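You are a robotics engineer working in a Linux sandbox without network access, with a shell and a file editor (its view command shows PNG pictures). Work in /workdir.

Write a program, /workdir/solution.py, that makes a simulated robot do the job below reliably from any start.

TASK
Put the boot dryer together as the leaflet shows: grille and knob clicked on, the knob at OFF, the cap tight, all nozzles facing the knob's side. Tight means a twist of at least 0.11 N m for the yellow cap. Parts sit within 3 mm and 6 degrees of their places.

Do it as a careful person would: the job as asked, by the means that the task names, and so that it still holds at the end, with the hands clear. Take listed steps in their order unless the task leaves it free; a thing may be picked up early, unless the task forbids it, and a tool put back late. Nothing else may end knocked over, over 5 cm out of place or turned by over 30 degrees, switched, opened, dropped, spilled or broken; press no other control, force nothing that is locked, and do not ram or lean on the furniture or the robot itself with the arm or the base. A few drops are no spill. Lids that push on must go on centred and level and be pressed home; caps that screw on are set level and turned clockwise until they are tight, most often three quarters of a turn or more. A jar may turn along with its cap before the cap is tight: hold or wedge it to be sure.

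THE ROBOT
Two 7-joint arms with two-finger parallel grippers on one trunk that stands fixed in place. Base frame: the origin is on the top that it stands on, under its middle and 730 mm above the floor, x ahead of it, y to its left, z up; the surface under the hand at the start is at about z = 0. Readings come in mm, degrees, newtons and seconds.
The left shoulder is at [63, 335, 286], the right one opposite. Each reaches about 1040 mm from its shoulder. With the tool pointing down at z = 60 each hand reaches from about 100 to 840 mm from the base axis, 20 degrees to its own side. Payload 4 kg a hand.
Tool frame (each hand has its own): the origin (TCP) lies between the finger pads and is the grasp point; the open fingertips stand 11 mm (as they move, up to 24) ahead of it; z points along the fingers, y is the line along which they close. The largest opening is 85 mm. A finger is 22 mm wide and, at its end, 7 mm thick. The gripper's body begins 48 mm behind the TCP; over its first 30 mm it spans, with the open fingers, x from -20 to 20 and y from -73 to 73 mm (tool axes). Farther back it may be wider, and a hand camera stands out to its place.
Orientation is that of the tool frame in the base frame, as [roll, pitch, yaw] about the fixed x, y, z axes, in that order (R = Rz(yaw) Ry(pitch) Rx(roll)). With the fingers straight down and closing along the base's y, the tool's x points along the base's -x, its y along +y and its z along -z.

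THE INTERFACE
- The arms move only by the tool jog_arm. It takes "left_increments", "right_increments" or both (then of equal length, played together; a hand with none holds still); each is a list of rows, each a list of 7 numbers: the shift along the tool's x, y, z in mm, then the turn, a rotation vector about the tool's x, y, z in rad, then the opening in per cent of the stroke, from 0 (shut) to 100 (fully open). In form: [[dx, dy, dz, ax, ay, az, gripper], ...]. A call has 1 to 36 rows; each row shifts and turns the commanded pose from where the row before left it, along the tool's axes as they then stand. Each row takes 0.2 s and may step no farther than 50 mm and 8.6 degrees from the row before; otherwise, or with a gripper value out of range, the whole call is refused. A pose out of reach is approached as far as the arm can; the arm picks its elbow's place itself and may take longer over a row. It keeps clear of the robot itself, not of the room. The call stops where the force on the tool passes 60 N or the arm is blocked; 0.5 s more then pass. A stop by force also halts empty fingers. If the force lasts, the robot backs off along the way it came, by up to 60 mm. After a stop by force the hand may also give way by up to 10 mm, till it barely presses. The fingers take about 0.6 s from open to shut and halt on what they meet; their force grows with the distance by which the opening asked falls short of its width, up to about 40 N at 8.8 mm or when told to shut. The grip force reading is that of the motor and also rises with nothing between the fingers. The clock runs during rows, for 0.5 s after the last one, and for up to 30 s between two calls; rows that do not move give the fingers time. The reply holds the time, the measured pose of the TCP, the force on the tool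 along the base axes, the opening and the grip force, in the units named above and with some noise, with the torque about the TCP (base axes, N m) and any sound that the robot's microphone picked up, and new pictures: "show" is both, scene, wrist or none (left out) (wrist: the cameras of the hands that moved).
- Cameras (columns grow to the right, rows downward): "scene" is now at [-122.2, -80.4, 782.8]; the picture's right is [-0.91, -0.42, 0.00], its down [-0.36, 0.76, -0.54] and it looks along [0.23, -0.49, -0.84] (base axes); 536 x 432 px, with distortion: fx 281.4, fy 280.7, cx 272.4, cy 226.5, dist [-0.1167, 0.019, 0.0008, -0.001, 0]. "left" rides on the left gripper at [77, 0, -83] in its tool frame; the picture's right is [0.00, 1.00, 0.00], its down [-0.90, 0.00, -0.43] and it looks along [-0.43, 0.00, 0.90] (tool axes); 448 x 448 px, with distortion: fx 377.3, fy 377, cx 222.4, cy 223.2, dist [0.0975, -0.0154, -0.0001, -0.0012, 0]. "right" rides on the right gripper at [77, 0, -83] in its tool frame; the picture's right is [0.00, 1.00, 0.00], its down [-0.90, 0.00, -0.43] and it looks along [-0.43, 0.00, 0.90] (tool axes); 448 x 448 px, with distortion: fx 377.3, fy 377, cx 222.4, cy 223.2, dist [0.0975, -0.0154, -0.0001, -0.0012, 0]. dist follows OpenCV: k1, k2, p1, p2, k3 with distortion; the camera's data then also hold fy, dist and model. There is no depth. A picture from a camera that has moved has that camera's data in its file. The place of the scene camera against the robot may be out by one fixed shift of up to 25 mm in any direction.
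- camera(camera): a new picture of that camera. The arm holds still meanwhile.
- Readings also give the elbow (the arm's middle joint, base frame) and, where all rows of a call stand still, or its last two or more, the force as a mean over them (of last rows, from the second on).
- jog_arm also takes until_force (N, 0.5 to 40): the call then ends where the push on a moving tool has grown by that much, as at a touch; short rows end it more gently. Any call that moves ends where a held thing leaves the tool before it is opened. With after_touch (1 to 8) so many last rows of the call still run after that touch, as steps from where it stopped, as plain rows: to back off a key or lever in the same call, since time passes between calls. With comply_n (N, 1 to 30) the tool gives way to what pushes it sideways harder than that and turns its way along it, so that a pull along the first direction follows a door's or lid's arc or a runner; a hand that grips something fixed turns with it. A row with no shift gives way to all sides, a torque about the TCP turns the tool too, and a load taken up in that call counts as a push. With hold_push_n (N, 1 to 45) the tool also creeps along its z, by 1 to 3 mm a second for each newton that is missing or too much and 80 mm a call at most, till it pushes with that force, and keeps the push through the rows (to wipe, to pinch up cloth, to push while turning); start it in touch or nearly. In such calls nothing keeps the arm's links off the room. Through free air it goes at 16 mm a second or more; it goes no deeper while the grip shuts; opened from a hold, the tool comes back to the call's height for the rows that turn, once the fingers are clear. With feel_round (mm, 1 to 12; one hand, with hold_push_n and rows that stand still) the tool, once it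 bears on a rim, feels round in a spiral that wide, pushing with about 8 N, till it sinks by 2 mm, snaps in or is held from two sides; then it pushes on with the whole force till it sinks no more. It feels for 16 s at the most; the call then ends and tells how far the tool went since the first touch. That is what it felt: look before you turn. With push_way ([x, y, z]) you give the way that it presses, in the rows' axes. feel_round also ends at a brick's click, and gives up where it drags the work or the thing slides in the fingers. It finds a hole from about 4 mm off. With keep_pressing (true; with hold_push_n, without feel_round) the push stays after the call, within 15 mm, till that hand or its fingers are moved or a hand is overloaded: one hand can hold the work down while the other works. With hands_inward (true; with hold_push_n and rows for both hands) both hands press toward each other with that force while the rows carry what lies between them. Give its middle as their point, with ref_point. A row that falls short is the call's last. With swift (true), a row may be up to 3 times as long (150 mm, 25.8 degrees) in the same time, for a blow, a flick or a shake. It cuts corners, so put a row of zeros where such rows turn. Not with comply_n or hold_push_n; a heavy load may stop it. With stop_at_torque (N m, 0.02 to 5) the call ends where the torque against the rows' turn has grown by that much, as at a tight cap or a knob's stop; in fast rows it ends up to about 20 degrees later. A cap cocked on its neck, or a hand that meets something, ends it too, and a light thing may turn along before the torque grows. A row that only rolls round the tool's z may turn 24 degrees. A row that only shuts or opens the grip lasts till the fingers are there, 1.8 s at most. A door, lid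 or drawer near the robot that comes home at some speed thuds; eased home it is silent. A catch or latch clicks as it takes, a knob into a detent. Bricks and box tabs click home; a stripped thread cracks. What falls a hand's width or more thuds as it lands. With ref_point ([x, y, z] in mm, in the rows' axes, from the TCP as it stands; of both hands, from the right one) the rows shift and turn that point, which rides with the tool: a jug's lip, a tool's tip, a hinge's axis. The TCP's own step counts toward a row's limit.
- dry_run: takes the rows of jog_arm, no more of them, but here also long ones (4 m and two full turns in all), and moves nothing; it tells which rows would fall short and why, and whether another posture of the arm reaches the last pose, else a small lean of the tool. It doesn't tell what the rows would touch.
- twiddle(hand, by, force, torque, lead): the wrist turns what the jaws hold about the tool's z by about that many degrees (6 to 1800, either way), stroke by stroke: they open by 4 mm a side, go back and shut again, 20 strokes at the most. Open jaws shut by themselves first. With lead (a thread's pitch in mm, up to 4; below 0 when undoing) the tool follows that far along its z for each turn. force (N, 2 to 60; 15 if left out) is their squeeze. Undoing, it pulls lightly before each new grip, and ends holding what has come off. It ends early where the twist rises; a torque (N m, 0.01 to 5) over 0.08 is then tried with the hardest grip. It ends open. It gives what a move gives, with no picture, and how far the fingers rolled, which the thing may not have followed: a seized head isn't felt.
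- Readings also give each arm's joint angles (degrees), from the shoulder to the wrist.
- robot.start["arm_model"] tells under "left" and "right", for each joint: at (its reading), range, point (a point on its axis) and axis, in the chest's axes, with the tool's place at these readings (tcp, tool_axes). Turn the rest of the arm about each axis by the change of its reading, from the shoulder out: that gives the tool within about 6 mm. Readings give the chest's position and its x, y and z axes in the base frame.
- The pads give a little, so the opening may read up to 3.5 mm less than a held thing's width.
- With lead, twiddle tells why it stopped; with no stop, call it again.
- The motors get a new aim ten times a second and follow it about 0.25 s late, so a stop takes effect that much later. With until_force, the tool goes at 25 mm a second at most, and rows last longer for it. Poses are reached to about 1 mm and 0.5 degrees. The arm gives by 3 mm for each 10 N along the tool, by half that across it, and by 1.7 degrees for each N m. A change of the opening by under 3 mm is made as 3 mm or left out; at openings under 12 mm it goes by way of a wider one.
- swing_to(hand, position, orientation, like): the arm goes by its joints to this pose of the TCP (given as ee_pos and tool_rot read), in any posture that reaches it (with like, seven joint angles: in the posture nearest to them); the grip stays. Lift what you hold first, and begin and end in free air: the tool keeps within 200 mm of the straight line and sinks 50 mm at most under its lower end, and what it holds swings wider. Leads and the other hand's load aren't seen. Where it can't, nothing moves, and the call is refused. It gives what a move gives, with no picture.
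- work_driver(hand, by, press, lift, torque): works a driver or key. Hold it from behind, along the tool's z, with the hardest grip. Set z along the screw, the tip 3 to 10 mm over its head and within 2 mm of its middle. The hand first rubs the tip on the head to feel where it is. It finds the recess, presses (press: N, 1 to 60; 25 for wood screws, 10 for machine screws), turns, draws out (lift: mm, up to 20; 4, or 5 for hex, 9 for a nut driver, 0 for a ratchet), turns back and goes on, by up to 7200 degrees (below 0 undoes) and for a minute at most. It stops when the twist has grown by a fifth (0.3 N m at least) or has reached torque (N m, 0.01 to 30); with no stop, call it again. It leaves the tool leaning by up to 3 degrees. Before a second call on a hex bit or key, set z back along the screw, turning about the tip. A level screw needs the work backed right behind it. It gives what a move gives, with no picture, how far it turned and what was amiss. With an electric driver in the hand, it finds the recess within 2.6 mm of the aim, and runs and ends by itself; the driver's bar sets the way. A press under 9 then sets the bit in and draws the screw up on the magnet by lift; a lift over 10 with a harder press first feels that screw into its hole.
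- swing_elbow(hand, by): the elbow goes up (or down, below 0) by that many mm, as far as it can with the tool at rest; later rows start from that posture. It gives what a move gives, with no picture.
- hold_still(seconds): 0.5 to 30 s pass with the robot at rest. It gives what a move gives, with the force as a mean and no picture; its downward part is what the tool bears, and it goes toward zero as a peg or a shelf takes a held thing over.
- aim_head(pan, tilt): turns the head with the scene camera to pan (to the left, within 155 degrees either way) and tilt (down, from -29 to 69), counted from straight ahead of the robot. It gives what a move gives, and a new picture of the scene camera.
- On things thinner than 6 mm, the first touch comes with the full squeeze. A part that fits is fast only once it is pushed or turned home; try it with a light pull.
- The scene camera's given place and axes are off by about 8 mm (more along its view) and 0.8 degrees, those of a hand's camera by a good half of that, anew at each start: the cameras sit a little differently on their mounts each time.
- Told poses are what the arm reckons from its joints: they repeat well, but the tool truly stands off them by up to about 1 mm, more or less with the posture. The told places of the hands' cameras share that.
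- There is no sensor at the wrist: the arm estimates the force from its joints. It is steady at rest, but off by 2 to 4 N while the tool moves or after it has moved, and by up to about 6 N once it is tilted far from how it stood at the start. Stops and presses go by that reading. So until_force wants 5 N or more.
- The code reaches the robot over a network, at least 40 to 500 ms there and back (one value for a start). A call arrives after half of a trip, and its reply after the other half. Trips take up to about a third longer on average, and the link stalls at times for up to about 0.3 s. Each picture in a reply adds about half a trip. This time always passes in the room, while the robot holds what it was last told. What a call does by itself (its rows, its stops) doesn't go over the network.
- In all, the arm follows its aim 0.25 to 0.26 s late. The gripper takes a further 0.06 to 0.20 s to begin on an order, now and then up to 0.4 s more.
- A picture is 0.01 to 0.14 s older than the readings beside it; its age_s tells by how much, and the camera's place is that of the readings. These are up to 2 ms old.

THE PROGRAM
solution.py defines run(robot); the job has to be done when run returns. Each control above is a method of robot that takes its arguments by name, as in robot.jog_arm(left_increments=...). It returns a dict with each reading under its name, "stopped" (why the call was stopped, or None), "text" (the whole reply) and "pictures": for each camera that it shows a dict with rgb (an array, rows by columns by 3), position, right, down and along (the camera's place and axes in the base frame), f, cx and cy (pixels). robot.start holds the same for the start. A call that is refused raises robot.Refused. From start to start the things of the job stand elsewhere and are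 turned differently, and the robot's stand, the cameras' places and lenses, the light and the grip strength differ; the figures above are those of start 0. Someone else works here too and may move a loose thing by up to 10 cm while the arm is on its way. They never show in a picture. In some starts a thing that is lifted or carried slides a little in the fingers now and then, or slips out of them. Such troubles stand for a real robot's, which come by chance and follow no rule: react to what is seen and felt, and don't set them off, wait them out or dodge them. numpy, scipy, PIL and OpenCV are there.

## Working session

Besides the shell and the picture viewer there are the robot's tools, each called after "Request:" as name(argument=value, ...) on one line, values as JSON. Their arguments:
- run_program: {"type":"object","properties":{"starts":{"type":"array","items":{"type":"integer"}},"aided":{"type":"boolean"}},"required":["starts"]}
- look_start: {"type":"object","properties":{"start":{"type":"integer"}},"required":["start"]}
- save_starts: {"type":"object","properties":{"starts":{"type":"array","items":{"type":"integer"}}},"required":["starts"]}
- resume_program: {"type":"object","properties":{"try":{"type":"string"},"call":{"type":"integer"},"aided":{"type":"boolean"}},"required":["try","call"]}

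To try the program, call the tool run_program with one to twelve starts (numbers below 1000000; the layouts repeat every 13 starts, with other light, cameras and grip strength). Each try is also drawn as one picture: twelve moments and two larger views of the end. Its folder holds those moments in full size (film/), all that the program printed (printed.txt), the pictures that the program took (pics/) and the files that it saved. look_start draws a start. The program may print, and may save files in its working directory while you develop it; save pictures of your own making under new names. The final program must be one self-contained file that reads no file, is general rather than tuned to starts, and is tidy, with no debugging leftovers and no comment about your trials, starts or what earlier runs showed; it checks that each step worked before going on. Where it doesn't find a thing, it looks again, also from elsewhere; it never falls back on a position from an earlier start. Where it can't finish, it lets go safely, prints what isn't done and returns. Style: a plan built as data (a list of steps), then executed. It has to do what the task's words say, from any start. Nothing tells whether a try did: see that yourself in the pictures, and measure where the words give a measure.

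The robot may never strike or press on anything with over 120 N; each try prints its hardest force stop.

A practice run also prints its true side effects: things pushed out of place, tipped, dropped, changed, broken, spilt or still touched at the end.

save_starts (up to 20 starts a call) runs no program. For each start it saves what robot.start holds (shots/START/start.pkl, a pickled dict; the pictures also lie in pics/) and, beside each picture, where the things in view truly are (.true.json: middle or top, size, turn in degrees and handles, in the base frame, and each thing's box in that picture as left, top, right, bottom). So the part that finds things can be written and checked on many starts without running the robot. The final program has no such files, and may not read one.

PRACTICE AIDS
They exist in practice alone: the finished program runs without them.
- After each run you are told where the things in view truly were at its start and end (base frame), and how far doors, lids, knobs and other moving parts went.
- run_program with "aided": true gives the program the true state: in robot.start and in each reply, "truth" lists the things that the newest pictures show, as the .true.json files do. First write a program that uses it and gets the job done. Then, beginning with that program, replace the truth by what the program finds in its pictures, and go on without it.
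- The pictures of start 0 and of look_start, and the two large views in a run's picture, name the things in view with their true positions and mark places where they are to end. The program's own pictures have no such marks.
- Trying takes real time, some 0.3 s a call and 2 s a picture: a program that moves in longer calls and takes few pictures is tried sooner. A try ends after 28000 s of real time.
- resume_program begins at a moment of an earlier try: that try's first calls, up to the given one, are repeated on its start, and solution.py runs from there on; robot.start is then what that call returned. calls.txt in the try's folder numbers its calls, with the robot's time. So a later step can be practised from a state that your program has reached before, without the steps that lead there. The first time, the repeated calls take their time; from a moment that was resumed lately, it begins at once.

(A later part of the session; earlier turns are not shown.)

```bash
cd /workdir && ls -la . src dev tmp runs | head -150
```

```text
.:
total 80
drwxr-xr-x  9 agent agent  4096 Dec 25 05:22 .
drwxr-xr-x 22 root  root   4096 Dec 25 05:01 ..
drwxr-xr-x  2 agent agent  4096 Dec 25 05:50 dev
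drwxr-xr-x  2 agent agent  4096 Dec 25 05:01 pics
drwxr-xr-x 28 agent agent  4096 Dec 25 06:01 runs
drwxr-xr-x 15 agent agent  4096 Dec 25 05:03 shots
-rw-r--r--  1 agent agent 38490 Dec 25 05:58 solution.py
drwxr-xr-x  2 agent agent  4096 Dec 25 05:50 src
drwxr-xr-x  3 agent agent  4096 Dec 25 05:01 start0
drwxr-xr-x  2 agent agent  4096 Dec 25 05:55 tmp

dev:
total 72
drwxr-xr-x 2 agent agent 4096 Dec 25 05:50 .
drwxr-xr-x 9 agent agent 4096 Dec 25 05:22 ..
-rw-r--r-- 1 agent agent 4157 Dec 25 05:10 base.py
-rw-r--r-- 1 agent agent  438 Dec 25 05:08 crop.py
-rw-r--r-- 1 agent agent  818 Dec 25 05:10 e1.py
-rw-r--r-- 1 agent agent 2121 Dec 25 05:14 e2.py
-rw-r--r-- 1 agent agent 1214 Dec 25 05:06 kin.py
-rw-r--r-- 1 agent agent 2145 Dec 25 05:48 lib.py
-rw-r--r-- 1 agent agent  452 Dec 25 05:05 mont.py
-rwxr-xr-x 1 agent agent  256 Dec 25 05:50 par.sh
-rw-r--r-- 1 agent agent 1093 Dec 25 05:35 rec.py
-rw-r--r-- 1 agent agent 3677 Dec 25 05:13 vis0.py
-rw-r--r-- 1 agent agent 3583 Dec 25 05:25 x1.py
-rw-r--r-- 1 agent agent 1147 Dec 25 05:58 x2.py
-rw-r--r-- 1 agent agent   94 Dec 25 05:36 x3.py
-rw-r--r-- 1 agent agent 2037 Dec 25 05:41 x4.py
-rw-r--r-- 1 agent agent 1707 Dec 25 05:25 x_common.py

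runs:
total 112
drwxr-xr-x 28 agent agent 4096 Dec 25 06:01 .
drwxr-xr-x  9 agent agent 4096 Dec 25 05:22 ..
drwxr-xr-x  3 agent agent 4096 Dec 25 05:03 002_start1
drwxr-xr-x  4 agent agent 4096 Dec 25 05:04 003_start0
drwxr-xr-x  4 agent agent 4096 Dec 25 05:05 004_start0
drwxr-xr-x  4 agent agent 4096 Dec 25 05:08 005_start0
drwxr-xr-x  4 agent agent 4096 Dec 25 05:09 006_start0
drwxr-xr-x  4 agent agent 4096 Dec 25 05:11 007_start0
drwxr-xr-x  4 agent agent 4096 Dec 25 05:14 008_start0
drwxr-xr-x  4 agent agent 4096 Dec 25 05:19 009_start0
drwxr-xr-x  4 agent agent 4096 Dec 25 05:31 010_start1
drwxr-xr-x  4 agent agent 4096 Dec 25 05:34 011_start1
drwxr-xr-x  4 agent agent 4096 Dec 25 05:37 012_start15
drwxr-xr-x  4 agent agent 4096 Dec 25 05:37 012_start16
drwxr-xr-x  4 agent agent 4096 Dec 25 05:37 012_start17
drwxr-xr-x  4 agent agent 4096 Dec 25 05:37 012_start18
drwxr-xr-x  4 agent agent 4096 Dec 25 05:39 013_start13
drwxr-xr-x  4 agent agent 4096 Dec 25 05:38 013_start14
drwxr-xr-x  4 agent agent 4096 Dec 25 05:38 013_start19
drwxr-xr-x  4 agent agent 4096 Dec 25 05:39 013_start20
drwxr-xr-x  4 agent agent 4096 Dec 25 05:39 013_start21
drwxr-xr-x  4 agent agent 4096 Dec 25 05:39 013_start22
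drwxr-xr-x  4 agent agent 4096 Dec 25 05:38 013_start23
drwxr-xr-x  4 agent agent 4096 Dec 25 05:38 013_start24
drwxr-xr-x  4 agent agent 4096 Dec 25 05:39 013_start25
drwxr-xr-x  4 agent agent 4096 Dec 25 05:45 014_start1
drwxr-xr-x  4 agent agent 4096 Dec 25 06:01 015_start1
drwxr-xr-x  4 agent agent 4096 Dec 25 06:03 016_start1

src:
total 56
drwxr-xr-x 2 agent agent 4096 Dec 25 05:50 .
drwxr-xr-x 9 agent agent 4096 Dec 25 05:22 ..
-rw-r--r-- 1 agent agent 8287 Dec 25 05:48 10_geometry.py
-rw-r--r-- 1 agent agent 5267 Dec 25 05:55 20_kit.py
-rw-r--r-- 1 agent agent 9215 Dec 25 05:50 30_camera.py
-rw-r--r-- 1 agent agent 5065 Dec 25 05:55 40_find.py
-rw-r--r-- 1 agent agent 6709 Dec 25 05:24 50_arm.py

tmp:
total 13772
drwxr-xr-x 2 agent agent    4096 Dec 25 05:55 .
drwxr-xr-x 9 agent agent    4096 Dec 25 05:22 ..
-rw-r--r-- 1 agent agent   34543 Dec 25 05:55 _all.py
-rw-r--r-- 1 agent agent    1846 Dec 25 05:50 a.py
-rw-r--r-- 1 agent agent    1135 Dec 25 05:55 b.py
-rw-r--r-- 1 agent agent    2197 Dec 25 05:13 ba.py
-rw-r--r-- 1 agent agent     600 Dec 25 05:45 bsd.pkl
-rw-r--r-- 1 agent agent     176 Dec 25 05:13 corr0.npy
-rw-r--r-- 1 agent agent    1219 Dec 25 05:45 d14.py
-rw-r--r-- 1 agent agent 2159763 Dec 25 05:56 m.png
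-rw-r--r-- 1 agent agent  380046 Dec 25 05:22 m2.png
-rw-r--r-- 1 agent agent     256 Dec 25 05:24 mount0.npy
-rw-r--r-- 1 agent agent    2101 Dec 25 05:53 o0.txt
-rw-r--r-- 1 agent agent    2419 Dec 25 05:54 o1.txt
-rw-r--r-- 1 agent agent    1043 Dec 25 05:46 oa.txt
-rw-r--r-- 1 agent agent    1089 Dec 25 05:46 ob.txt
-rw-r--r-- 1 agent agent    3532 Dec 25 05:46 opt.py
-rw-r--r-- 1 agent agent  210931 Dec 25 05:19 r_blue_s1.png
-rw-r--r-- 1 agent agent  208500 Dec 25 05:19 r_blue_s2.png
-rw-r--r-- 1 agent agent  213192 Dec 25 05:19 r_blue_u.png
-rw-r--r-- 1 agent agent  294628 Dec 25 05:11 r_duct_a.png
-rw-r--r-- 1 agent agent  277977 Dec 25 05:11 r_duct_b.png
-rw-r--r-- 1 agent agent  209498 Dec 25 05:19 r_duct_s1.png
-rw-r--r-- 1 agent agent  208579 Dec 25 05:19 r_duct_s2.png
-rw-r--r-- 1 agent agent  215108 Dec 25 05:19 r_duct_u.png
-rw-r--r-- 1 agent agent  254547 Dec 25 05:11 r_filter_a.png
-rw-r--r-- 1 agent agent  267012 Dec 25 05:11 r_filter_b.png
-rw-r--r-- 1 agent agent  255469 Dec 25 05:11 r_grille_a.png
-rw-r--r-- 1 agent agent  270308 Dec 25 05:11 r_grille_b.png
-rw-r--r-- 1 agent agent  208077 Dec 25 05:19 r_grille_s1.png
-rw-r--r-- 1 agent agent  208111 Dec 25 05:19 r_grille_s2.png
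-rw-r--r-- 1 agent agent  209570 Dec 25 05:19 r_grille_u.png
-rw-r--r-- 1 agent agent  206653 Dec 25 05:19 r_knob_s1.png
-rw-r--r-- 1 agent agent  210019 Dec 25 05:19 r_knob_s2.png
-rw-r--r-- 1 agent agent  213883 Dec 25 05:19 r_knob_u.png
-rw-r--r-- 1 agent agent  286253 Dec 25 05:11 r_leaf_a.png
-rw-r--r-- 1 agent agent  287506 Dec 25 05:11 r_leaf_b.png
-rw-r--r-- 1 agent agent  273240 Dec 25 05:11 r_noz_a.png
-rw-r--r-- 1 agent agent  271715 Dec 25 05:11 r_noz_b.png
-rw-r--r-- 1 agent agent  275272 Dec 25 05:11 r_noz_c.png
-rw-r--r-- 1 agent agent  209983 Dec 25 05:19 r_orange_s1.png
-rw-r--r-- 1 agent agent  210870 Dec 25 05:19 r_orange_s2.png
-rw-r--r-- 1 agent agent  213844 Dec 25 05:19 r_orange_u.png
-rw-r--r-- 1 agent agent  262223 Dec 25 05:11 r_ov_0.png
-rw-r--r-- 1 agent agent  266779 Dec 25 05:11 r_ov_1.png
-rw-r--r-- 1 agent agent  258637 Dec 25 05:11 r_ov_2.png
-rw-r--r-- 1 agent agent 2050980 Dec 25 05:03 scenes_a.png
-rw-r--r-- 1 agent agent 2381672 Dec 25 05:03 scenes_b.png
-rw-r--r-- 1 agent agent    2132 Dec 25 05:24 t.py
```

```bash
cd /workdir && cat src/10_geometry.py src/20_kit.py
```

```text
"""Assembles the boot dryer with the right arm, guided by its hand camera.

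Every part is modelled as a few convex solids. The models are matched to the edges in the
pictures (to find parts, to see how they sit in the fingers and to check that they are seated)
and serve as obstacles for planning grasps and paths. Lengths are in mm, poses are 4 x 4 matrices.
"""
import functools
import itertools
from dataclasses import dataclass, field

import cv2
import numpy as np
from scipy.ndimage import gaussian_filter1d
from scipy.spatial import ConvexHull
from scipy.spatial.transform import Rotation

# ---------------------------------------------------------------- poses

X, Y, Z = np.eye(3)
inv = np.linalg.inv
norm = np.linalg.norm


def frame(rotation=np.eye(3), position=(0, 0, 0)):
    pose = np.eye(4)
    pose[:3, :3], pose[:3, 3] = rotation, position
    return pose


def shift(x, y, z):
    return frame(position=(x, y, z))


def turn(axis, degrees):
    return frame(cv2.Rodrigues(np.radians(degrees) * np.asarray(axis, float))[0])


def nudge(step):
    """The pose for a shift (mm) followed by a rotation vector (degrees)."""
    return frame(turn(step[3:], 1)[:3, :3], step[:3])


def apply(pose, points):
    return points @ pose[:3, :3].T + pose[:3, 3]


def rotation_vector(pose):
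    return Rotation.from_matrix(pose[:3, :3]).as_rotvec()


def gap(a, b):
    """Distance and angle (degrees) between two poses."""
    cosine = (np.sum(a[:3, :3] * b[:3, :3]) - 1) / 2
    return norm(a[:3, 3] - b[:3, 3]), np.degrees(np.arccos(np.clip(cosine, -1, 1)))


def angle(a, b):
    return np.degrees(np.arccos(np.clip(a @ b / norm(a) / norm(b), -1, 1)))


def between(a, b, step, degrees):
    """Evenly spaced poses on the straight way from a (left out) to b."""
    distance, swing = gap(a, b)
    count = int(max(1, np.ceil(distance / step), np.ceil(swing / degrees)))
    axis = rotation_vector(inv(a) @ b)
    return [frame(a[:3, :3] @ cv2.Rodrigues(axis * t)[0], a[:3, 3] + t * (b[:3, 3] - a[:3, 3]))
            for t in np.arange(1, count + 1) / count]


def raised(pose, height):
    return shift(0, 0, height) @ pose


def spins(count):
    return [turn(Z, 360 * index / count) for index in range(count)]


def pointing_down(position, yaw=0, tilt=0):
    """Tool pose with the camera on the side `yaw`; `tilt` leans the wrist to that side."""
    return shift(*position) @ turn(Z, yaw) @ turn(Y, tilt) @ turn(X, 180)


# ---------------------------------------------------------------- shapes

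def box(x, y, z):
    return np.array(list(itertools.product(x, y, z)), float)


def square(*levels):
    """Corners of a square post; each level is (height, half width, corner bevel)."""
    return np.array([(sx * a, sy * b, z) for z, half, bevel in levels
                     for a, b in ((half, half - bevel), (half - bevel, half))
                     for sx in (-1, 1) for sy in (-1, 1)], float)


def ring(radius, z, centre=(0, 0), sides=24):
    angles = np.arange(sides) * 2 * np.pi / sides
    radius = radius * 2 / (1 + np.cos(np.pi / sides))
    return np.c_[centre[0] + radius * np.cos(angles), centre[1] + radius * np.sin(angles), np.full(sides, z)]


def round_post(*levels, centre=(0, 0)):
    """Corners of a round post; each level is (height, radius)."""
    return np.vstack([ring(radius, z, centre) for z, radius in levels])


def rectangle(x, y, z, length, width):
    return np.array([(x + a * length / 2, y + b * width / 2, z) for a, b in ((-1, -1), (1, -1), (1, 1), (-1, 1))])


def slab(profile, half, bevel):
    """A convex x-z profile (anticlockwise) drawn out along y, with bevelled edges."""
    profile = np.array(profile, float)
    ahead = np.roll(profile, -1, 0) - profile
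    ahead /= norm(ahead, axis=1, keepdims=True)
    behind = -np.roll(ahead, 1, 0)
    sine = np.abs(ahead[:, 0] * behind[:, 1] - ahead[:, 1] * behind[:, 0])[:, None]
    inner = profile + bevel * (ahead + behind) / sine
    normals = np.c_[ahead[:, 1], -ahead[:, 0]]
    layers = [(inner, half), (inner + bevel * normals, half - bevel),
              (inner + bevel * np.roll(normals, 1, 0), half - bevel)]
    return np.array([(x, side * y, z) for points, y in layers for x, z in points for side in (-1, 1)])


def along(a, b, spacing):
    count = max(1, round(norm(b - a) / spacing))
    return a + (np.arange(count)[:, None] + 0.5) / count * (b - a)


class Shape:
    """A union of convex solids, with sample points along their edges and along marks on top."""

    def __init__(self, solids, marks=(), spacing=6):
        self.solids, self.corners = solids, np.vstack(solids)
        low, high = self.corners.min(0), self.corners.max(0)
        self.centre = (low + high) / 2
        self.radius = norm(self.corners - self.centre, axis=1).max()
        hulls = [ConvexHull(corners) for corners in solids]
        self.faces = [np.unique(hull.equations.round(4), axis=0) for hull in hulls]
        rows = [row for index, hull in enumerate(hulls) for row in self._edge_rows(hull, index, spacing)]
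        for outline in marks:
            for a, b in zip(outline, np.roll(outline, -1, 0)):
                rows += [(point, (b - a) / norm(b - a), Z, Z, True) for point in along(a, b, spacing)]
        self.points, self.tangents, self.left, self.right, self.sharp = map(np.array, zip(*rows))
        self.skin = np.vstack([self._skin(hull, 1.5 * spacing) for hull in hulls])

    def _edge_rows(self, hull, index, spacing):
        others = self.faces[:index] + self.faces[index + 1:]
        for i, neighbours in enumerate(hull.neighbors):
            for corner, j in enumerate(neighbours):
                left, right = hull.equations[i, :3], hull.equations[j, :3]
                if j < i or left @ right > 0.9999:
                    continue
                a, b = hull.points[np.delete(hull.simplices[i], corner)]
                for point in along(a, b, spacing):
                    if all((faces[:, :3] @ point + faces[:, 3]).max() > 0.2 for faces in others):
                        yield point, (b - a) / norm(b - a), left, right, left @ right < 0.3

    @staticmethod
    def _skin(hull, spacing):
        """The corners, and points spread over the surface."""
        points = []
        for a, b, c in hull.points[hull.simplices]:
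            n = int(max(norm(a - b), norm(b - c), norm(c - a)) / spacing) + 1
            points += [a + (b - a) * i / n + (c - a) * j / n for i in range(n + 1) for j in range(n + 1 - i)]
        points = np.array(points)
        keep = np.unique((points / spacing).round(), axis=0, return_index=True)[1]
        return np.vstack([hull.points[hull.vertices], points[keep]])

    def resting(self, side):
        """The pose in which the shape lies over the origin on the face that looks toward `side`."""
        normals = ConvexHull(self.corners).equations[:, :3]
        down = normals[np.argmax(normals @ side)]
        rotation = Rotation.align_vectors([-Z, X], [down, Z + 0.01 * X], [1e6, 1])[0].as_matrix()
        pose = frame(rotation) @ shift(*-self.centre)
        return raised(pose, -apply(pose, self.corners)[:, 2].min())

    def distance(self, points):
        """Roughly how far points lie outside the shape (below 0: inside)."""
        return np.min([(points @ faces[:, :3].T + faces[:, 3]).max(1) for faces in self.faces], 0)

    def hides(self, points, eye, margin=-0.15):
        """Which points the shape, grown by a margin, hides from the eye."""
        hidden = np.zeros(len(points), bool)
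        for faces in self.faces:
            near = points @ faces[:, :3].T + faces[:, 3] - margin
            far = faces[:, :3] @ eye + faces[:, 3] - margin
            with np.errstate(divide="ignore", invalid="ignore"):
                crossing = near / (near - far)
            enter = np.where(near > 0, np.where(far > 0, 2, crossing), 0).max(1)
            leave = np.where((far > 0) & (near <= 0), crossing, 1).min(1)
            hidden |= enter < leave
        return hidden

    def showing(self, eye):
        """Which edge samples lie on the outline, or on a sharp edge that faces the eye."""
        left = eye @ self.left.T > np.sum(self.points * self.left, 1)
        right = eye @ self.right.T > np.sum(self.points * self.right, 1)
        return (left != right) | (left & self.sharp)



# ---------------------------------------------------------------- the kit
# A part's frame has its origin in the middle of its foot, z up and x toward the knob's side.

DECK = 64
SPIGOT = 20
IN_HOLDER = 6
SOCKETS = [(-45, y) for y in (-125, -45, 45, 125)]
RECESS, NECK, SHAFT = (38, -90), (38, 15), (38, 105)
SPIGOT_SOLID = square((0, 11.8, 0), (4.3, 14.25, 0), (SPIGOT + 3, 14.25, 0))


@dataclass(eq=False)
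class Kind:
    """A sort of thing.

    holds: (point, closing axis, width, cost) for each place where it may be gripped.
    sides: directions that may point down when it has fallen over.
    symmetry: how many turns about z look alike; `reversible` if it has no top and bottom.
    """
    name: str
    colour: str
    solids: list
    marks: list = field(default_factory=list)
    holds: list = field(default_factory=list)
    sides: list = field(default_factory=list)
    symmetry: int = 1
    reversible: bool = False
    spigot: bool = False
    pointer: bool = False

    def __post_init__(self):
        self.shape = Shape(self.solids, self.marks, 5)
        self.rough = Shape(self.solids, self.marks, max(14, self.shape.radius / 6))
        self.alike = spins(self.symmetry)
        if self.reversible:
            flip = shift(0, 0, 2 * self.shape.centre[2]) @ turn(Y, 180)
            self.alike += [spin @ flip for spin in self.alike]
        core = self.shape.centre + 0.6 * (self.rough.skin - self.shape.centre)
        core = core[self.shape.distance(core) < -1]
        self.core = core[np.linspace(0, len(core) - 1, 8).astype(int)]
        self.upright = shift(0, 0, IN_HOLDER * self.spigot)
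        self.fallen = [self.shape.resting(side) for side in self.sides]


HOUSING = Kind(
    "housing", "dark",
    [np.vstack([ring(15, z, (x, y), 16) for x in (-70, 70) for y in (-145, 145) for z in (0, DECK)]),
     round_post((DECK - 2, 15.2), (75.5, 15.2), centre=NECK)],
    [rectangle(x, y, DECK, 29.3, 29.3) for x, y in SOCKETS]
    + [rectangle(*RECESS, DECK, 51, 73.2), ring(11.6, 75.5, NECK, 16)])
FILTER = Kind(
    "filter", "white", [slab([(-23.5, 0), (23.5, 0), (23.5, 15), (-23.5, 15)], 34.5, 1)],
    holds=[((0, 0, 18), X, 47, 0), ((0, 0, 18), Y, 69, 3)], sides=[X, Y], symmetry=2, reversible=True)
GRILLE = Kind(
    "grille", "blue",
    [box((-29.2, 29.2), (-40.2, 40.2), (4.5, 7.2)), box((-24.5, 24.5), (-35.5, 35.5), (0, 6)),
     slab([(-6, 4.6), (6, 4.6), (6, 23), (-6, 23)], 20, 2.3)],
    [box([x], (7.55 * row - 1, 7.55 * row + 1), [7.3]) for x in (-23, 23) for row in range(-4, 5, 2)],
    holds=[((0, 0, 21), X, 12, 0), ((0, 0, 6), X, 58, 4), ((0, 25, 6), X, 58, 4), ((0, -25, 6), X, 58, 4)],
    sides=[Z, (0.55, 0, 0.83), (0, 0.6, 0.8)], symmetry=2)
CAPSULE = Kind(
    "capsule", "green", [round_post((0, 9), (2, 11), (40, 11), (42, 9))],
    holds=[((0, 0, 38), Y, 22, 0), ((0, 0, 30), Y, 22, 0.5)], sides=[X], symmetry=24, reversible=True)
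CAP = Kind(
    "cap", "yellow", [round_post((0, 19.3), (25, 19.3))],
    holds=[((0, 0, 16), Y, 38.5, 0)], sides=[X, Z], symmetry=24)
KNOB = Kind(
    "knob", "white", [round_post((0, 16.7), (17.5, 16.7))],
    holds=[((0, 0, 14), Y, 33.5, 0)], sides=[X, Z], symmetry=24, pointer=True)
DUCT = Kind(
    "duct", "grey", [square((SPIGOT, 17.4, 1.8), (90, 17.4, 1.8)), SPIGOT_SOLID], [rectangle(0, 0, 90, 29, 29)],
    holds=[((0, 0, 72), Y, 35, 0), ((0, 0, 55), Y, 35, 1)], sides=[X, Z], symmetry=4, spigot=True)
SHOE = Kind(
    "shoe nozzle", "blue",
    [slab([(-17, 20.7), (17, 20.7), (17, 101), (12.5, 105.5), (4.5, 103.5), (-17, 50.5)], 16.7, 2.2), SPIGOT_SOLID],
    holds=[((3, 0, 74), Y, 33.6, 0), ((0, 0, 55), Y, 33.6, 1), ((0, 0, 40), X, 33.6, 2)],
    sides=[Y, -Y, X, -X, (-0.93, 0, 0.38)], spigot=True)
BOOT = Kind(
    "boot nozzle", "orange",
    [slab([(-17, 21.3), (17, 21.3), (17, 66), (-17, 66)], 16.7, 2.2),
     slab([(-17, 57), (17, 57), (59.7, 81), (61.5, 93), (54, 100.5), (-8, 86.5), (-17, 71)], 16.7, 2.2),
     SPIGOT_SOLID],
    holds=[((7, 0, 72), Y, 33.6, 0), ((0, 0, 55), Y, 33.6, 1), ((0, 0, 39), X, 33.6, 2)],
    sides=[Y, -Y, -X, (0.86, 0, -0.51), (-0.22, 0, 0.98)], spigot=True)
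HOLDER = Shape([box((-40, 40), (-38, 38), (-IN_HOLDER, SPIGOT))], spacing=14)


# ---------------------------------------------------------------- the gripper

def fingertip(width):
    """How far the fingertips stand ahead of the TCP at an opening."""
    return 57 * np.sqrt(1 - ((width / 2 - 5) / 57) ** 2) - 32.8


@functools.lru_cache(maxsize=None)
def gripper(width):
    """The hand with its fingers, camera and wrist as a shape in the tool frame."""
    inner, tip = width / 2, fingertip(width)
    finger = [box((-11, 11), (inner, inner + 6), (tip - 38, tip)),
              box((-11, 11), (inner + 1, inner + 12), (tip - 40, tip - 12)),
              np.array([(x, y, z) for x in (-19, 19) for y, z in (
                  (inner + 1, tip - 41), (inner + 15, tip - 37), (inner + 31, tip - 50),
                  (min(inner + 42, 73), -75), (10, -75))])]
    return Shape(finger + [corners * (1, -1, 1) for corners in finger]
                 + [box((-20, 20), (-36, 36), (-85, -50)), round_post((-85, 38), (-140, 47), (-340, 47)),
                    box((35, 102), (-16, 16), (-125, -84)), box((30, 85), (-48, 48), (-185, -135))], spacing=7)
```

```bash
cd /workdir && cat src/30_camera.py src/40_find.py
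```

```text
# ---------------------------------------------------------------- pictures

COLOURS = {  # lowest and highest hue, saturation and brightness
    "blue": ((203, 0.33, 0), (245, 1, 1)), "orange": ((10, 0.52, 0), (35, 1, 1)),
    "yellow": ((44, 0.18, 0), (75, 1, 1)), "green": ((90, 0.25, 0), (160, 1, 1)),
    "white": ((0, 0, 0.3), (360, 0.33, 1)), "grey": ((0, 0, 0), (360, 0.33, 1)),
    "dark": ((0, 0, 0), (360, 0.4, 0.68))}
DIRECTIONS = 8


class View:
    """A picture of the hand camera, with the tool's pose and opening at that moment."""

    def __init__(self, picture, tool, width, mount):
        self.lens, self.tool, self.width = picture, tool, width
        self.rgb = picture["rgb"]
        self.size = np.array(self.rgb.shape[1::-1])
        self.image = np.sqrt(self.rgb.astype(np.float32) + 4)
        self.hsv = cv2.cvtColor(cv2.GaussianBlur(self.rgb, (0, 0), 1).astype(np.float32) / 255, cv2.COLOR_RGB2HSV)
        axes = Rotation.from_matrix(np.c_[picture["right"], picture["down"], picture["along"]]).as_matrix()
        self.told = frame(axes, picture["position"])
        self.maps = {}
        self.remount(mount)

    def remount(self, mount):
        """Applies the camera's measured offset from its told place."""
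        self.pose = self.told @ mount
        self.eye = self.pose[:3, 3]
        blind = np.zeros(self.rgb.shape[:2], np.uint8)
        for corners in gripper(round(self.width)).solids[:6]:
            outline = self.project(apply(self.tool, corners)).round().astype(np.int32)
            cv2.fillConvexPoly(blind, cv2.convexHull(outline), 1)
        blind[[0, -1]] = blind[:, [0, -1]] = 1
        self.blind = cv2.dilate(blind, np.ones((7, 7), np.uint8)) > 0

    def project(self, points):
        local = (points - self.eye) @ self.pose[:3, :3]
        depth = np.maximum(local[..., 2], 1)
        x, y = local[..., 0] / depth, local[..., 1] / depth
        k1, k2, p1, p2, k3 = self.lens["dist"]
        r = np.minimum(x * x + y * y, 2)
        gain = 1 + r * (k1 + r * (k2 + r * k3))
        u = self.lens["f"] * (x * gain + 2 * p1 * x * y + p2 * (r + 2 * x * x)) + self.lens["cx"]
        v = self.lens["fy"] * (y * gain + p1 * (r + 2 * y * y) + 2 * p2 * x * y) + self.lens["cy"]
        return np.stack([u, v], -1)

    def cells(self, pixels):
        """Row and column indices of pixels; those outside fall on the blind border."""
        index = np.clip(pixels + 0.5, 0, self.size - 1).astype(int)
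        return index[..., 1], index[..., 0]

    def clear(self, points, obstacles=()):
        """Which points are in the picture, and behind neither the fingers nor an obstacle."""
        seen = ~self.blind[self.cells(self.project(points))]
        for shape, pose in obstacles:
            back = inv(pose)
            seen[seen] = ~shape.hides(apply(back, points[seen]), apply(back, self.eye), 1.0)
        return seen

    def coloured(self, points, colour):
        """Which points are in the picture, and which of those have the colour."""
        cells = self.cells(self.project(points))
        low, high = COLOURS[colour]
        seen = ~self.blind[cells]
        return seen, seen & np.all((self.hsv[cells] >= low) & (self.hsv[cells] <= high), -1)

    def edge_maps(self, radius):
        """For each direction, a map of how near (within `radius` pixels) an edge runs that way."""
        if radius not in self.maps:
            smooth = cv2.GaussianBlur(self.image, (0, 0), 0.9)
            dx, dy = (cv2.Sobel(smooth, cv2.CV_32F, *order, scale=1 / 8) for order in ((1, 0), (0, 1)))
            strength = np.clip((np.sqrt((dx * dx + dy * dy).sum(2)) - 0.1) / 0.2, 0, 1)
            across = 0.5 * np.arctan2(2 * (dx * dy).sum(2), (dx * dx - dy * dy).sum(2))
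            disc = cv2.getStructuringElement(cv2.MORPH_ELLIPSE, (2 * radius - 1,) * 2)
            maps = (strength * np.sin(across - np.pi * index / DIRECTIONS) ** 12 for index in range(DIRECTIONS))
            self.maps[radius] = np.array([
                cv2.GaussianBlur(cv2.dilate(cv2.blur(layer, (2, 2)), disc), (0, 0), radius / 2) for layer in maps])
        return self.maps[radius]

    def nearest_edges(self, pixels, directions, reach):
        """Signed distance to the best edge across each direction, and that edge's strength."""
        normals = np.c_[-directions[:, 1], directions[:, 0]]
        steps = np.arange(-reach - 2, reach + 2.01, 0.5)
        grid = (pixels[:, None, None] + steps[:, None, None] * normals[:, None, None]
                + np.array([-1.5, 0, 1.5])[:, None] * directions[:, None, None])
        grid = grid.astype(np.float32).reshape(len(pixels), -1, 2)
        profile = cv2.remap(self.image, grid, None, cv2.INTER_LINEAR, borderMode=cv2.BORDER_REPLICATE)
        profile = profile.reshape(len(pixels), len(steps), 3, 3).mean(2)
        slope = 2 * norm(gaussian_filter1d(profile, 1.3, axis=1, order=1), axis=2)
        middle, offsets = slope[:, 1:-1], steps[1:-1]
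        peaks = (middle >= slope[:, :-2]) & (middle > slope[:, 2:]) & (np.abs(offsets) <= reach)
        merit = peaks * middle / (middle + 0.5) * np.exp(-(offsets / reach) ** 2)
        best, rows = merit.argmax(1) + 1, np.arange(len(pixels))
        before, top, after = (slope[rows, best + k] for k in (-1, 0, 1))
        fine = 0.25 * (before - after) / np.minimum(before - 2 * top + after, -1e-9)
        found = merit.max(1) > 0
        return np.where(found, steps[best] + fine, reach), found * np.clip((top - 0.12) / 0.25, 0, 1)

    def match(self, shape, pose, reach, obstacles=()):
        """Visible edge points of a shape, with the pixel gradient, miss and strength of each."""
        eye = apply(inv(pose), self.eye)
        index = np.flatnonzero(shape.showing(eye))
        index = index[~shape.hides(shape.points[index], eye)]
        index = index[self.clear(apply(pose, shape.points[index]), obstacles)]
        points = apply(pose, shape.points[index])
        if not len(points):
            return points, points, np.zeros(0), np.zeros(0)
        pixels = self.project(points)
        slopes = self.project(points[:, None] + np.eye(3)) - pixels[:, None]
        directions = np.einsum("nk,nkp->np", shape.tangents[index] @ pose[:3, :3].T, slopes)
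        directions /= norm(directions, axis=1, keepdims=True) + 1e-9
        gradient = slopes[..., 1] * directions[:, :1] - slopes[..., 0] * directions[:, 1:]
        return (points, gradient, *self.nearest_edges(pixels, directions, reach))


def leverage(points, gradient, axes):
    """Pixels by which edge points move per mm and degree of a nudge in the frame `axes`."""
    torque = np.cross(points - axes[:3, 3], gradient)
    return np.c_[gradient @ axes[:3, :3], np.radians(torque) @ axes[:3, :3]]


def robust_step(jacobian, miss, strength, slack, travelled, reach):
    """Least squares step that discounts outliers; `slack` is the prior spread of each unknown."""
    step, stiffness = np.zeros(len(slack)), 0.3 / np.maximum(slack, 1e-4) ** 2
    for scale in np.geomspace(reach, 0.25 * reach, 5):
        weighted = jacobian.T * strength / (1 + ((miss - jacobian @ step) / scale) ** 2) ** 2
        step = np.linalg.solve(weighted @ jacobian + np.diag(stiffness), weighted @ miss - stiffness * travelled)
    return step


def support(shape, pose, views, obstacles=()):
    """The share of a shape's visible edge points that lie on edges in the pictures, and their number."""
    matches = [view.match(shape, pose, 2, obstacles) for view in views]
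    hits = np.concatenate([strength * np.exp(-(miss / 1.3) ** 2) for _, _, miss, strength in matches])
    return hits.sum() / max(len(hits), 12), len(hits)


def fit(shape, pose, views, slack, axes=None, reaches=(6, 4, 3, 2), obstacles=()):
    """Moves a shape onto the edges in the pictures, within `slack` along and about `axes`."""
    axes = shift(*apply(pose, shape.centre)) if axes is None else axes
    travelled, start = np.zeros(6), inv(axes) @ pose
    for reach in reaches:
        points, gradient, miss, strength = map(
            np.concatenate, zip(*(view.match(shape, pose, reach, obstacles) for view in views)))
        jacobian = leverage(points, gradient, axes @ shift(*travelled[:3]))
        travelled = travelled + robust_step(jacobian, miss, strength, np.array(slack, float), travelled, reach)
        pose = axes @ nudge(travelled) @ start
    return pose


def calibrate(views, housing, mount):
    """Fits the camera's offset on the hand and the housing's pose together."""
    slack = np.array([8, 8, 12, 1, 1, 1, 30, 30, 1, 0, 0, 10.0])
    for reach in (10, 8, 6, 4, 3, 2, 2):
        rows = []
        for view in views:
            points, gradient, miss, strength = view.match(HOUSING.shape, housing, reach)
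            rows.append((np.c_[-leverage(points, gradient, view.pose), leverage(points, gradient, housing)],
                         miss, strength))
        travelled = np.r_[mount[:3, 3], np.degrees(rotation_vector(mount)), 0, 0, housing[2, 3], 0, 0, 0]
        step = robust_step(*map(np.concatenate, zip(*rows)), slack, travelled, reach)
        mount, housing = mount @ nudge(step[:6]), housing @ nudge(step[6:])
        for view in views:
            view.remount(mount)
    return housing, mount



# ---------------------------------------------------------------- finding things

ON_SURFACE = (4, 4, 0.7, 0, 0, 6)
ANY_WAY = (4, 4, 4, 6, 6, 6)
IN_FINGERS = (3, 0.4, 3, 0.4, 4, 0.4)
SURE = 0.45


def colour_share(kind, poses, views):
    """For each pose, the share of the part's core that shows its colour."""
    points = np.einsum("nij,mj->nmi", poses[:, :3, :3], kind.core) + poses[:, None, :3, 3]
    seen, right = np.sum([view.coloured(points, kind.colour) for view in views], axis=(0, 3))
    return right / np.maximum(seen, 5)


def edge_share(shape, poses, views, tolerance):
    """For each pose, the share of the shape's edges that have a like edge within `tolerance` mm."""
    rotations, places = poses[:, :3, :3], poses[:, :3, 3]
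    hits, counts = np.zeros((2, len(poses)))
    for view in views:
        centres = rotations @ shape.centre + places
        near = np.flatnonzero(np.abs(view.project(centres) - view.size / 2).max(1) < 0.55 * view.size[0])
        if not len(near):
            continue
        radius = tolerance * view.lens["f"] / np.median(norm(centres[near] - view.eye, axis=1))
        owner, sample = np.nonzero(shape.showing(np.einsum("nji,nj->ni", rotations[near], view.eye - places[near])))
        owner = near[owner]
        points = np.einsum("nij,nj->ni", rotations[owner], shape.points[sample]) + places[owner]
        pixels = view.project(points)
        ahead = view.project(points + np.einsum("nij,nj->ni", rotations[owner], shape.tangents[sample])) - pixels
        direction = np.round(np.arctan2(ahead[:, 1], ahead[:, 0]) * DIRECTIONS / np.pi).astype(int) % DIRECTIONS
        cells = view.cells(pixels)
        seen = ~view.blind[cells]
        hits += np.bincount(owner, seen * view.edge_maps(max(2, round(radius)))[(direction, *cells)], len(poses))
        counts += np.bincount(owner, seen, len(poses))
    return hits / (counts + 6)


def likely_poses(kind, poses, views, tolerance, count):
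    """The few distinct poses, out of many, that agree best with the pictures."""
    scores = np.zeros(len(poses))
    for chunk in np.array_split(np.arange(len(poses)), len(poses) // 4000 + 1):
        colour = colour_share(kind, poses[chunk], views)
        chunk, colour = chunk[colour > 0.5], colour[colour > 0.5]
        scores[chunk] = np.sqrt(colour) * edge_share(kind.rough, poses[chunk], views, tolerance)
    order = np.argsort(-scores)[:min(4000, np.sum(scores > 0.2))]
    corners = kind.shape.corners[[0, len(kind.shape.corners) // 2, -1]]
    places = np.einsum("nij,mj->nmi", poses[order, :3, :3], corners) + poses[order, None, :3, 3]
    chosen = []
    while len(order) and len(chosen) < count:
        chosen.append(poses[order[0]])
        apart = norm(places - places[0], axis=2).max(1) > 3 * tolerance
        if sum(gap(pose, chosen[-1])[0] < 30 for pose in chosen) > count / 4:
            apart &= norm(poses[order, :3, 3] - chosen[-1][:3, 3], axis=1) > 30
        order, places = order[apart], places[apart]
    return chosen


def belief(kind, pose, views, obstacles=()):
    """How well the pictures bear out that the part is there, from 0 to 1."""
    points = apply(pose, kind.core)
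    shown = np.array([np.array(view.coloured(points, kind.colour)) & view.clear(points, obstacles) for view in views])
    seen, right = shown.sum(axis=(0, 2))
    return support(kind.shape, pose, views, obstacles)[0] * min(1, (right + 1) / (0.7 * seen + 1))


def placements(kind, rests, spots):
    """Poses for every way of resting, every distinct heading and every spot."""
    stances = []
    for rest in rests:
        period = 360 / kind.symmetry if abs(rest[2, 2]) > 0.99 else 360
        step = min(period, max(10, 400 / kind.shape.radius)) if kind.shape.radius < 100 else 6
        stances += [turn(Z, yaw) @ rest for yaw in np.linspace(0, period, round(period / step), endpoint=False)]
    poses = np.tile(np.array(stances), (len(spots), 1, 1, 1))
    poses[:, :, :3, 3] += spots[:, None]
    return poses.reshape(-1, 4, 4)


def grid(x, y, step):
    return box(np.arange(x[0], x[1] + 1, step), np.arange(y[0], y[1] + 1, step), [0])


def aim_pointer(pose, views):
    """The knob's pose turned so that its red mark lies toward -x; None if the mark doesn't show."""
    bearings = np.radians(np.arange(0, 360, 2))
    rays = np.c_[np.cos(bearings), np.sin(bearings), 0 * bearings]
    points = apply(pose, np.arange(6, 14.1, 1)[:, None, None] * rays + 18 * Z)
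    redness = np.zeros(len(bearings))
    for view in views:
        if apply(inv(pose), view.eye)[2] > 40 and view.clear(points[:, ::30].reshape(-1, 3)).all():
            red, green, blue = cv2.remap(view.image, view.project(points).astype(np.float32), None,
                                         cv2.INTER_LINEAR, borderMode=cv2.BORDER_REPLICATE).transpose(2, 0, 1)
            redness += np.clip(2 * red / (green + blue) - 1.12, 0, 1).mean(0)
    if redness.max() < 0.04:
        return None
    x, y, _ = (redness * (rays @ rays[redness.argmax()] > 0.8)) @ rays
    return pose @ turn(Z, np.degrees(np.arctan2(-y, -x)))
```

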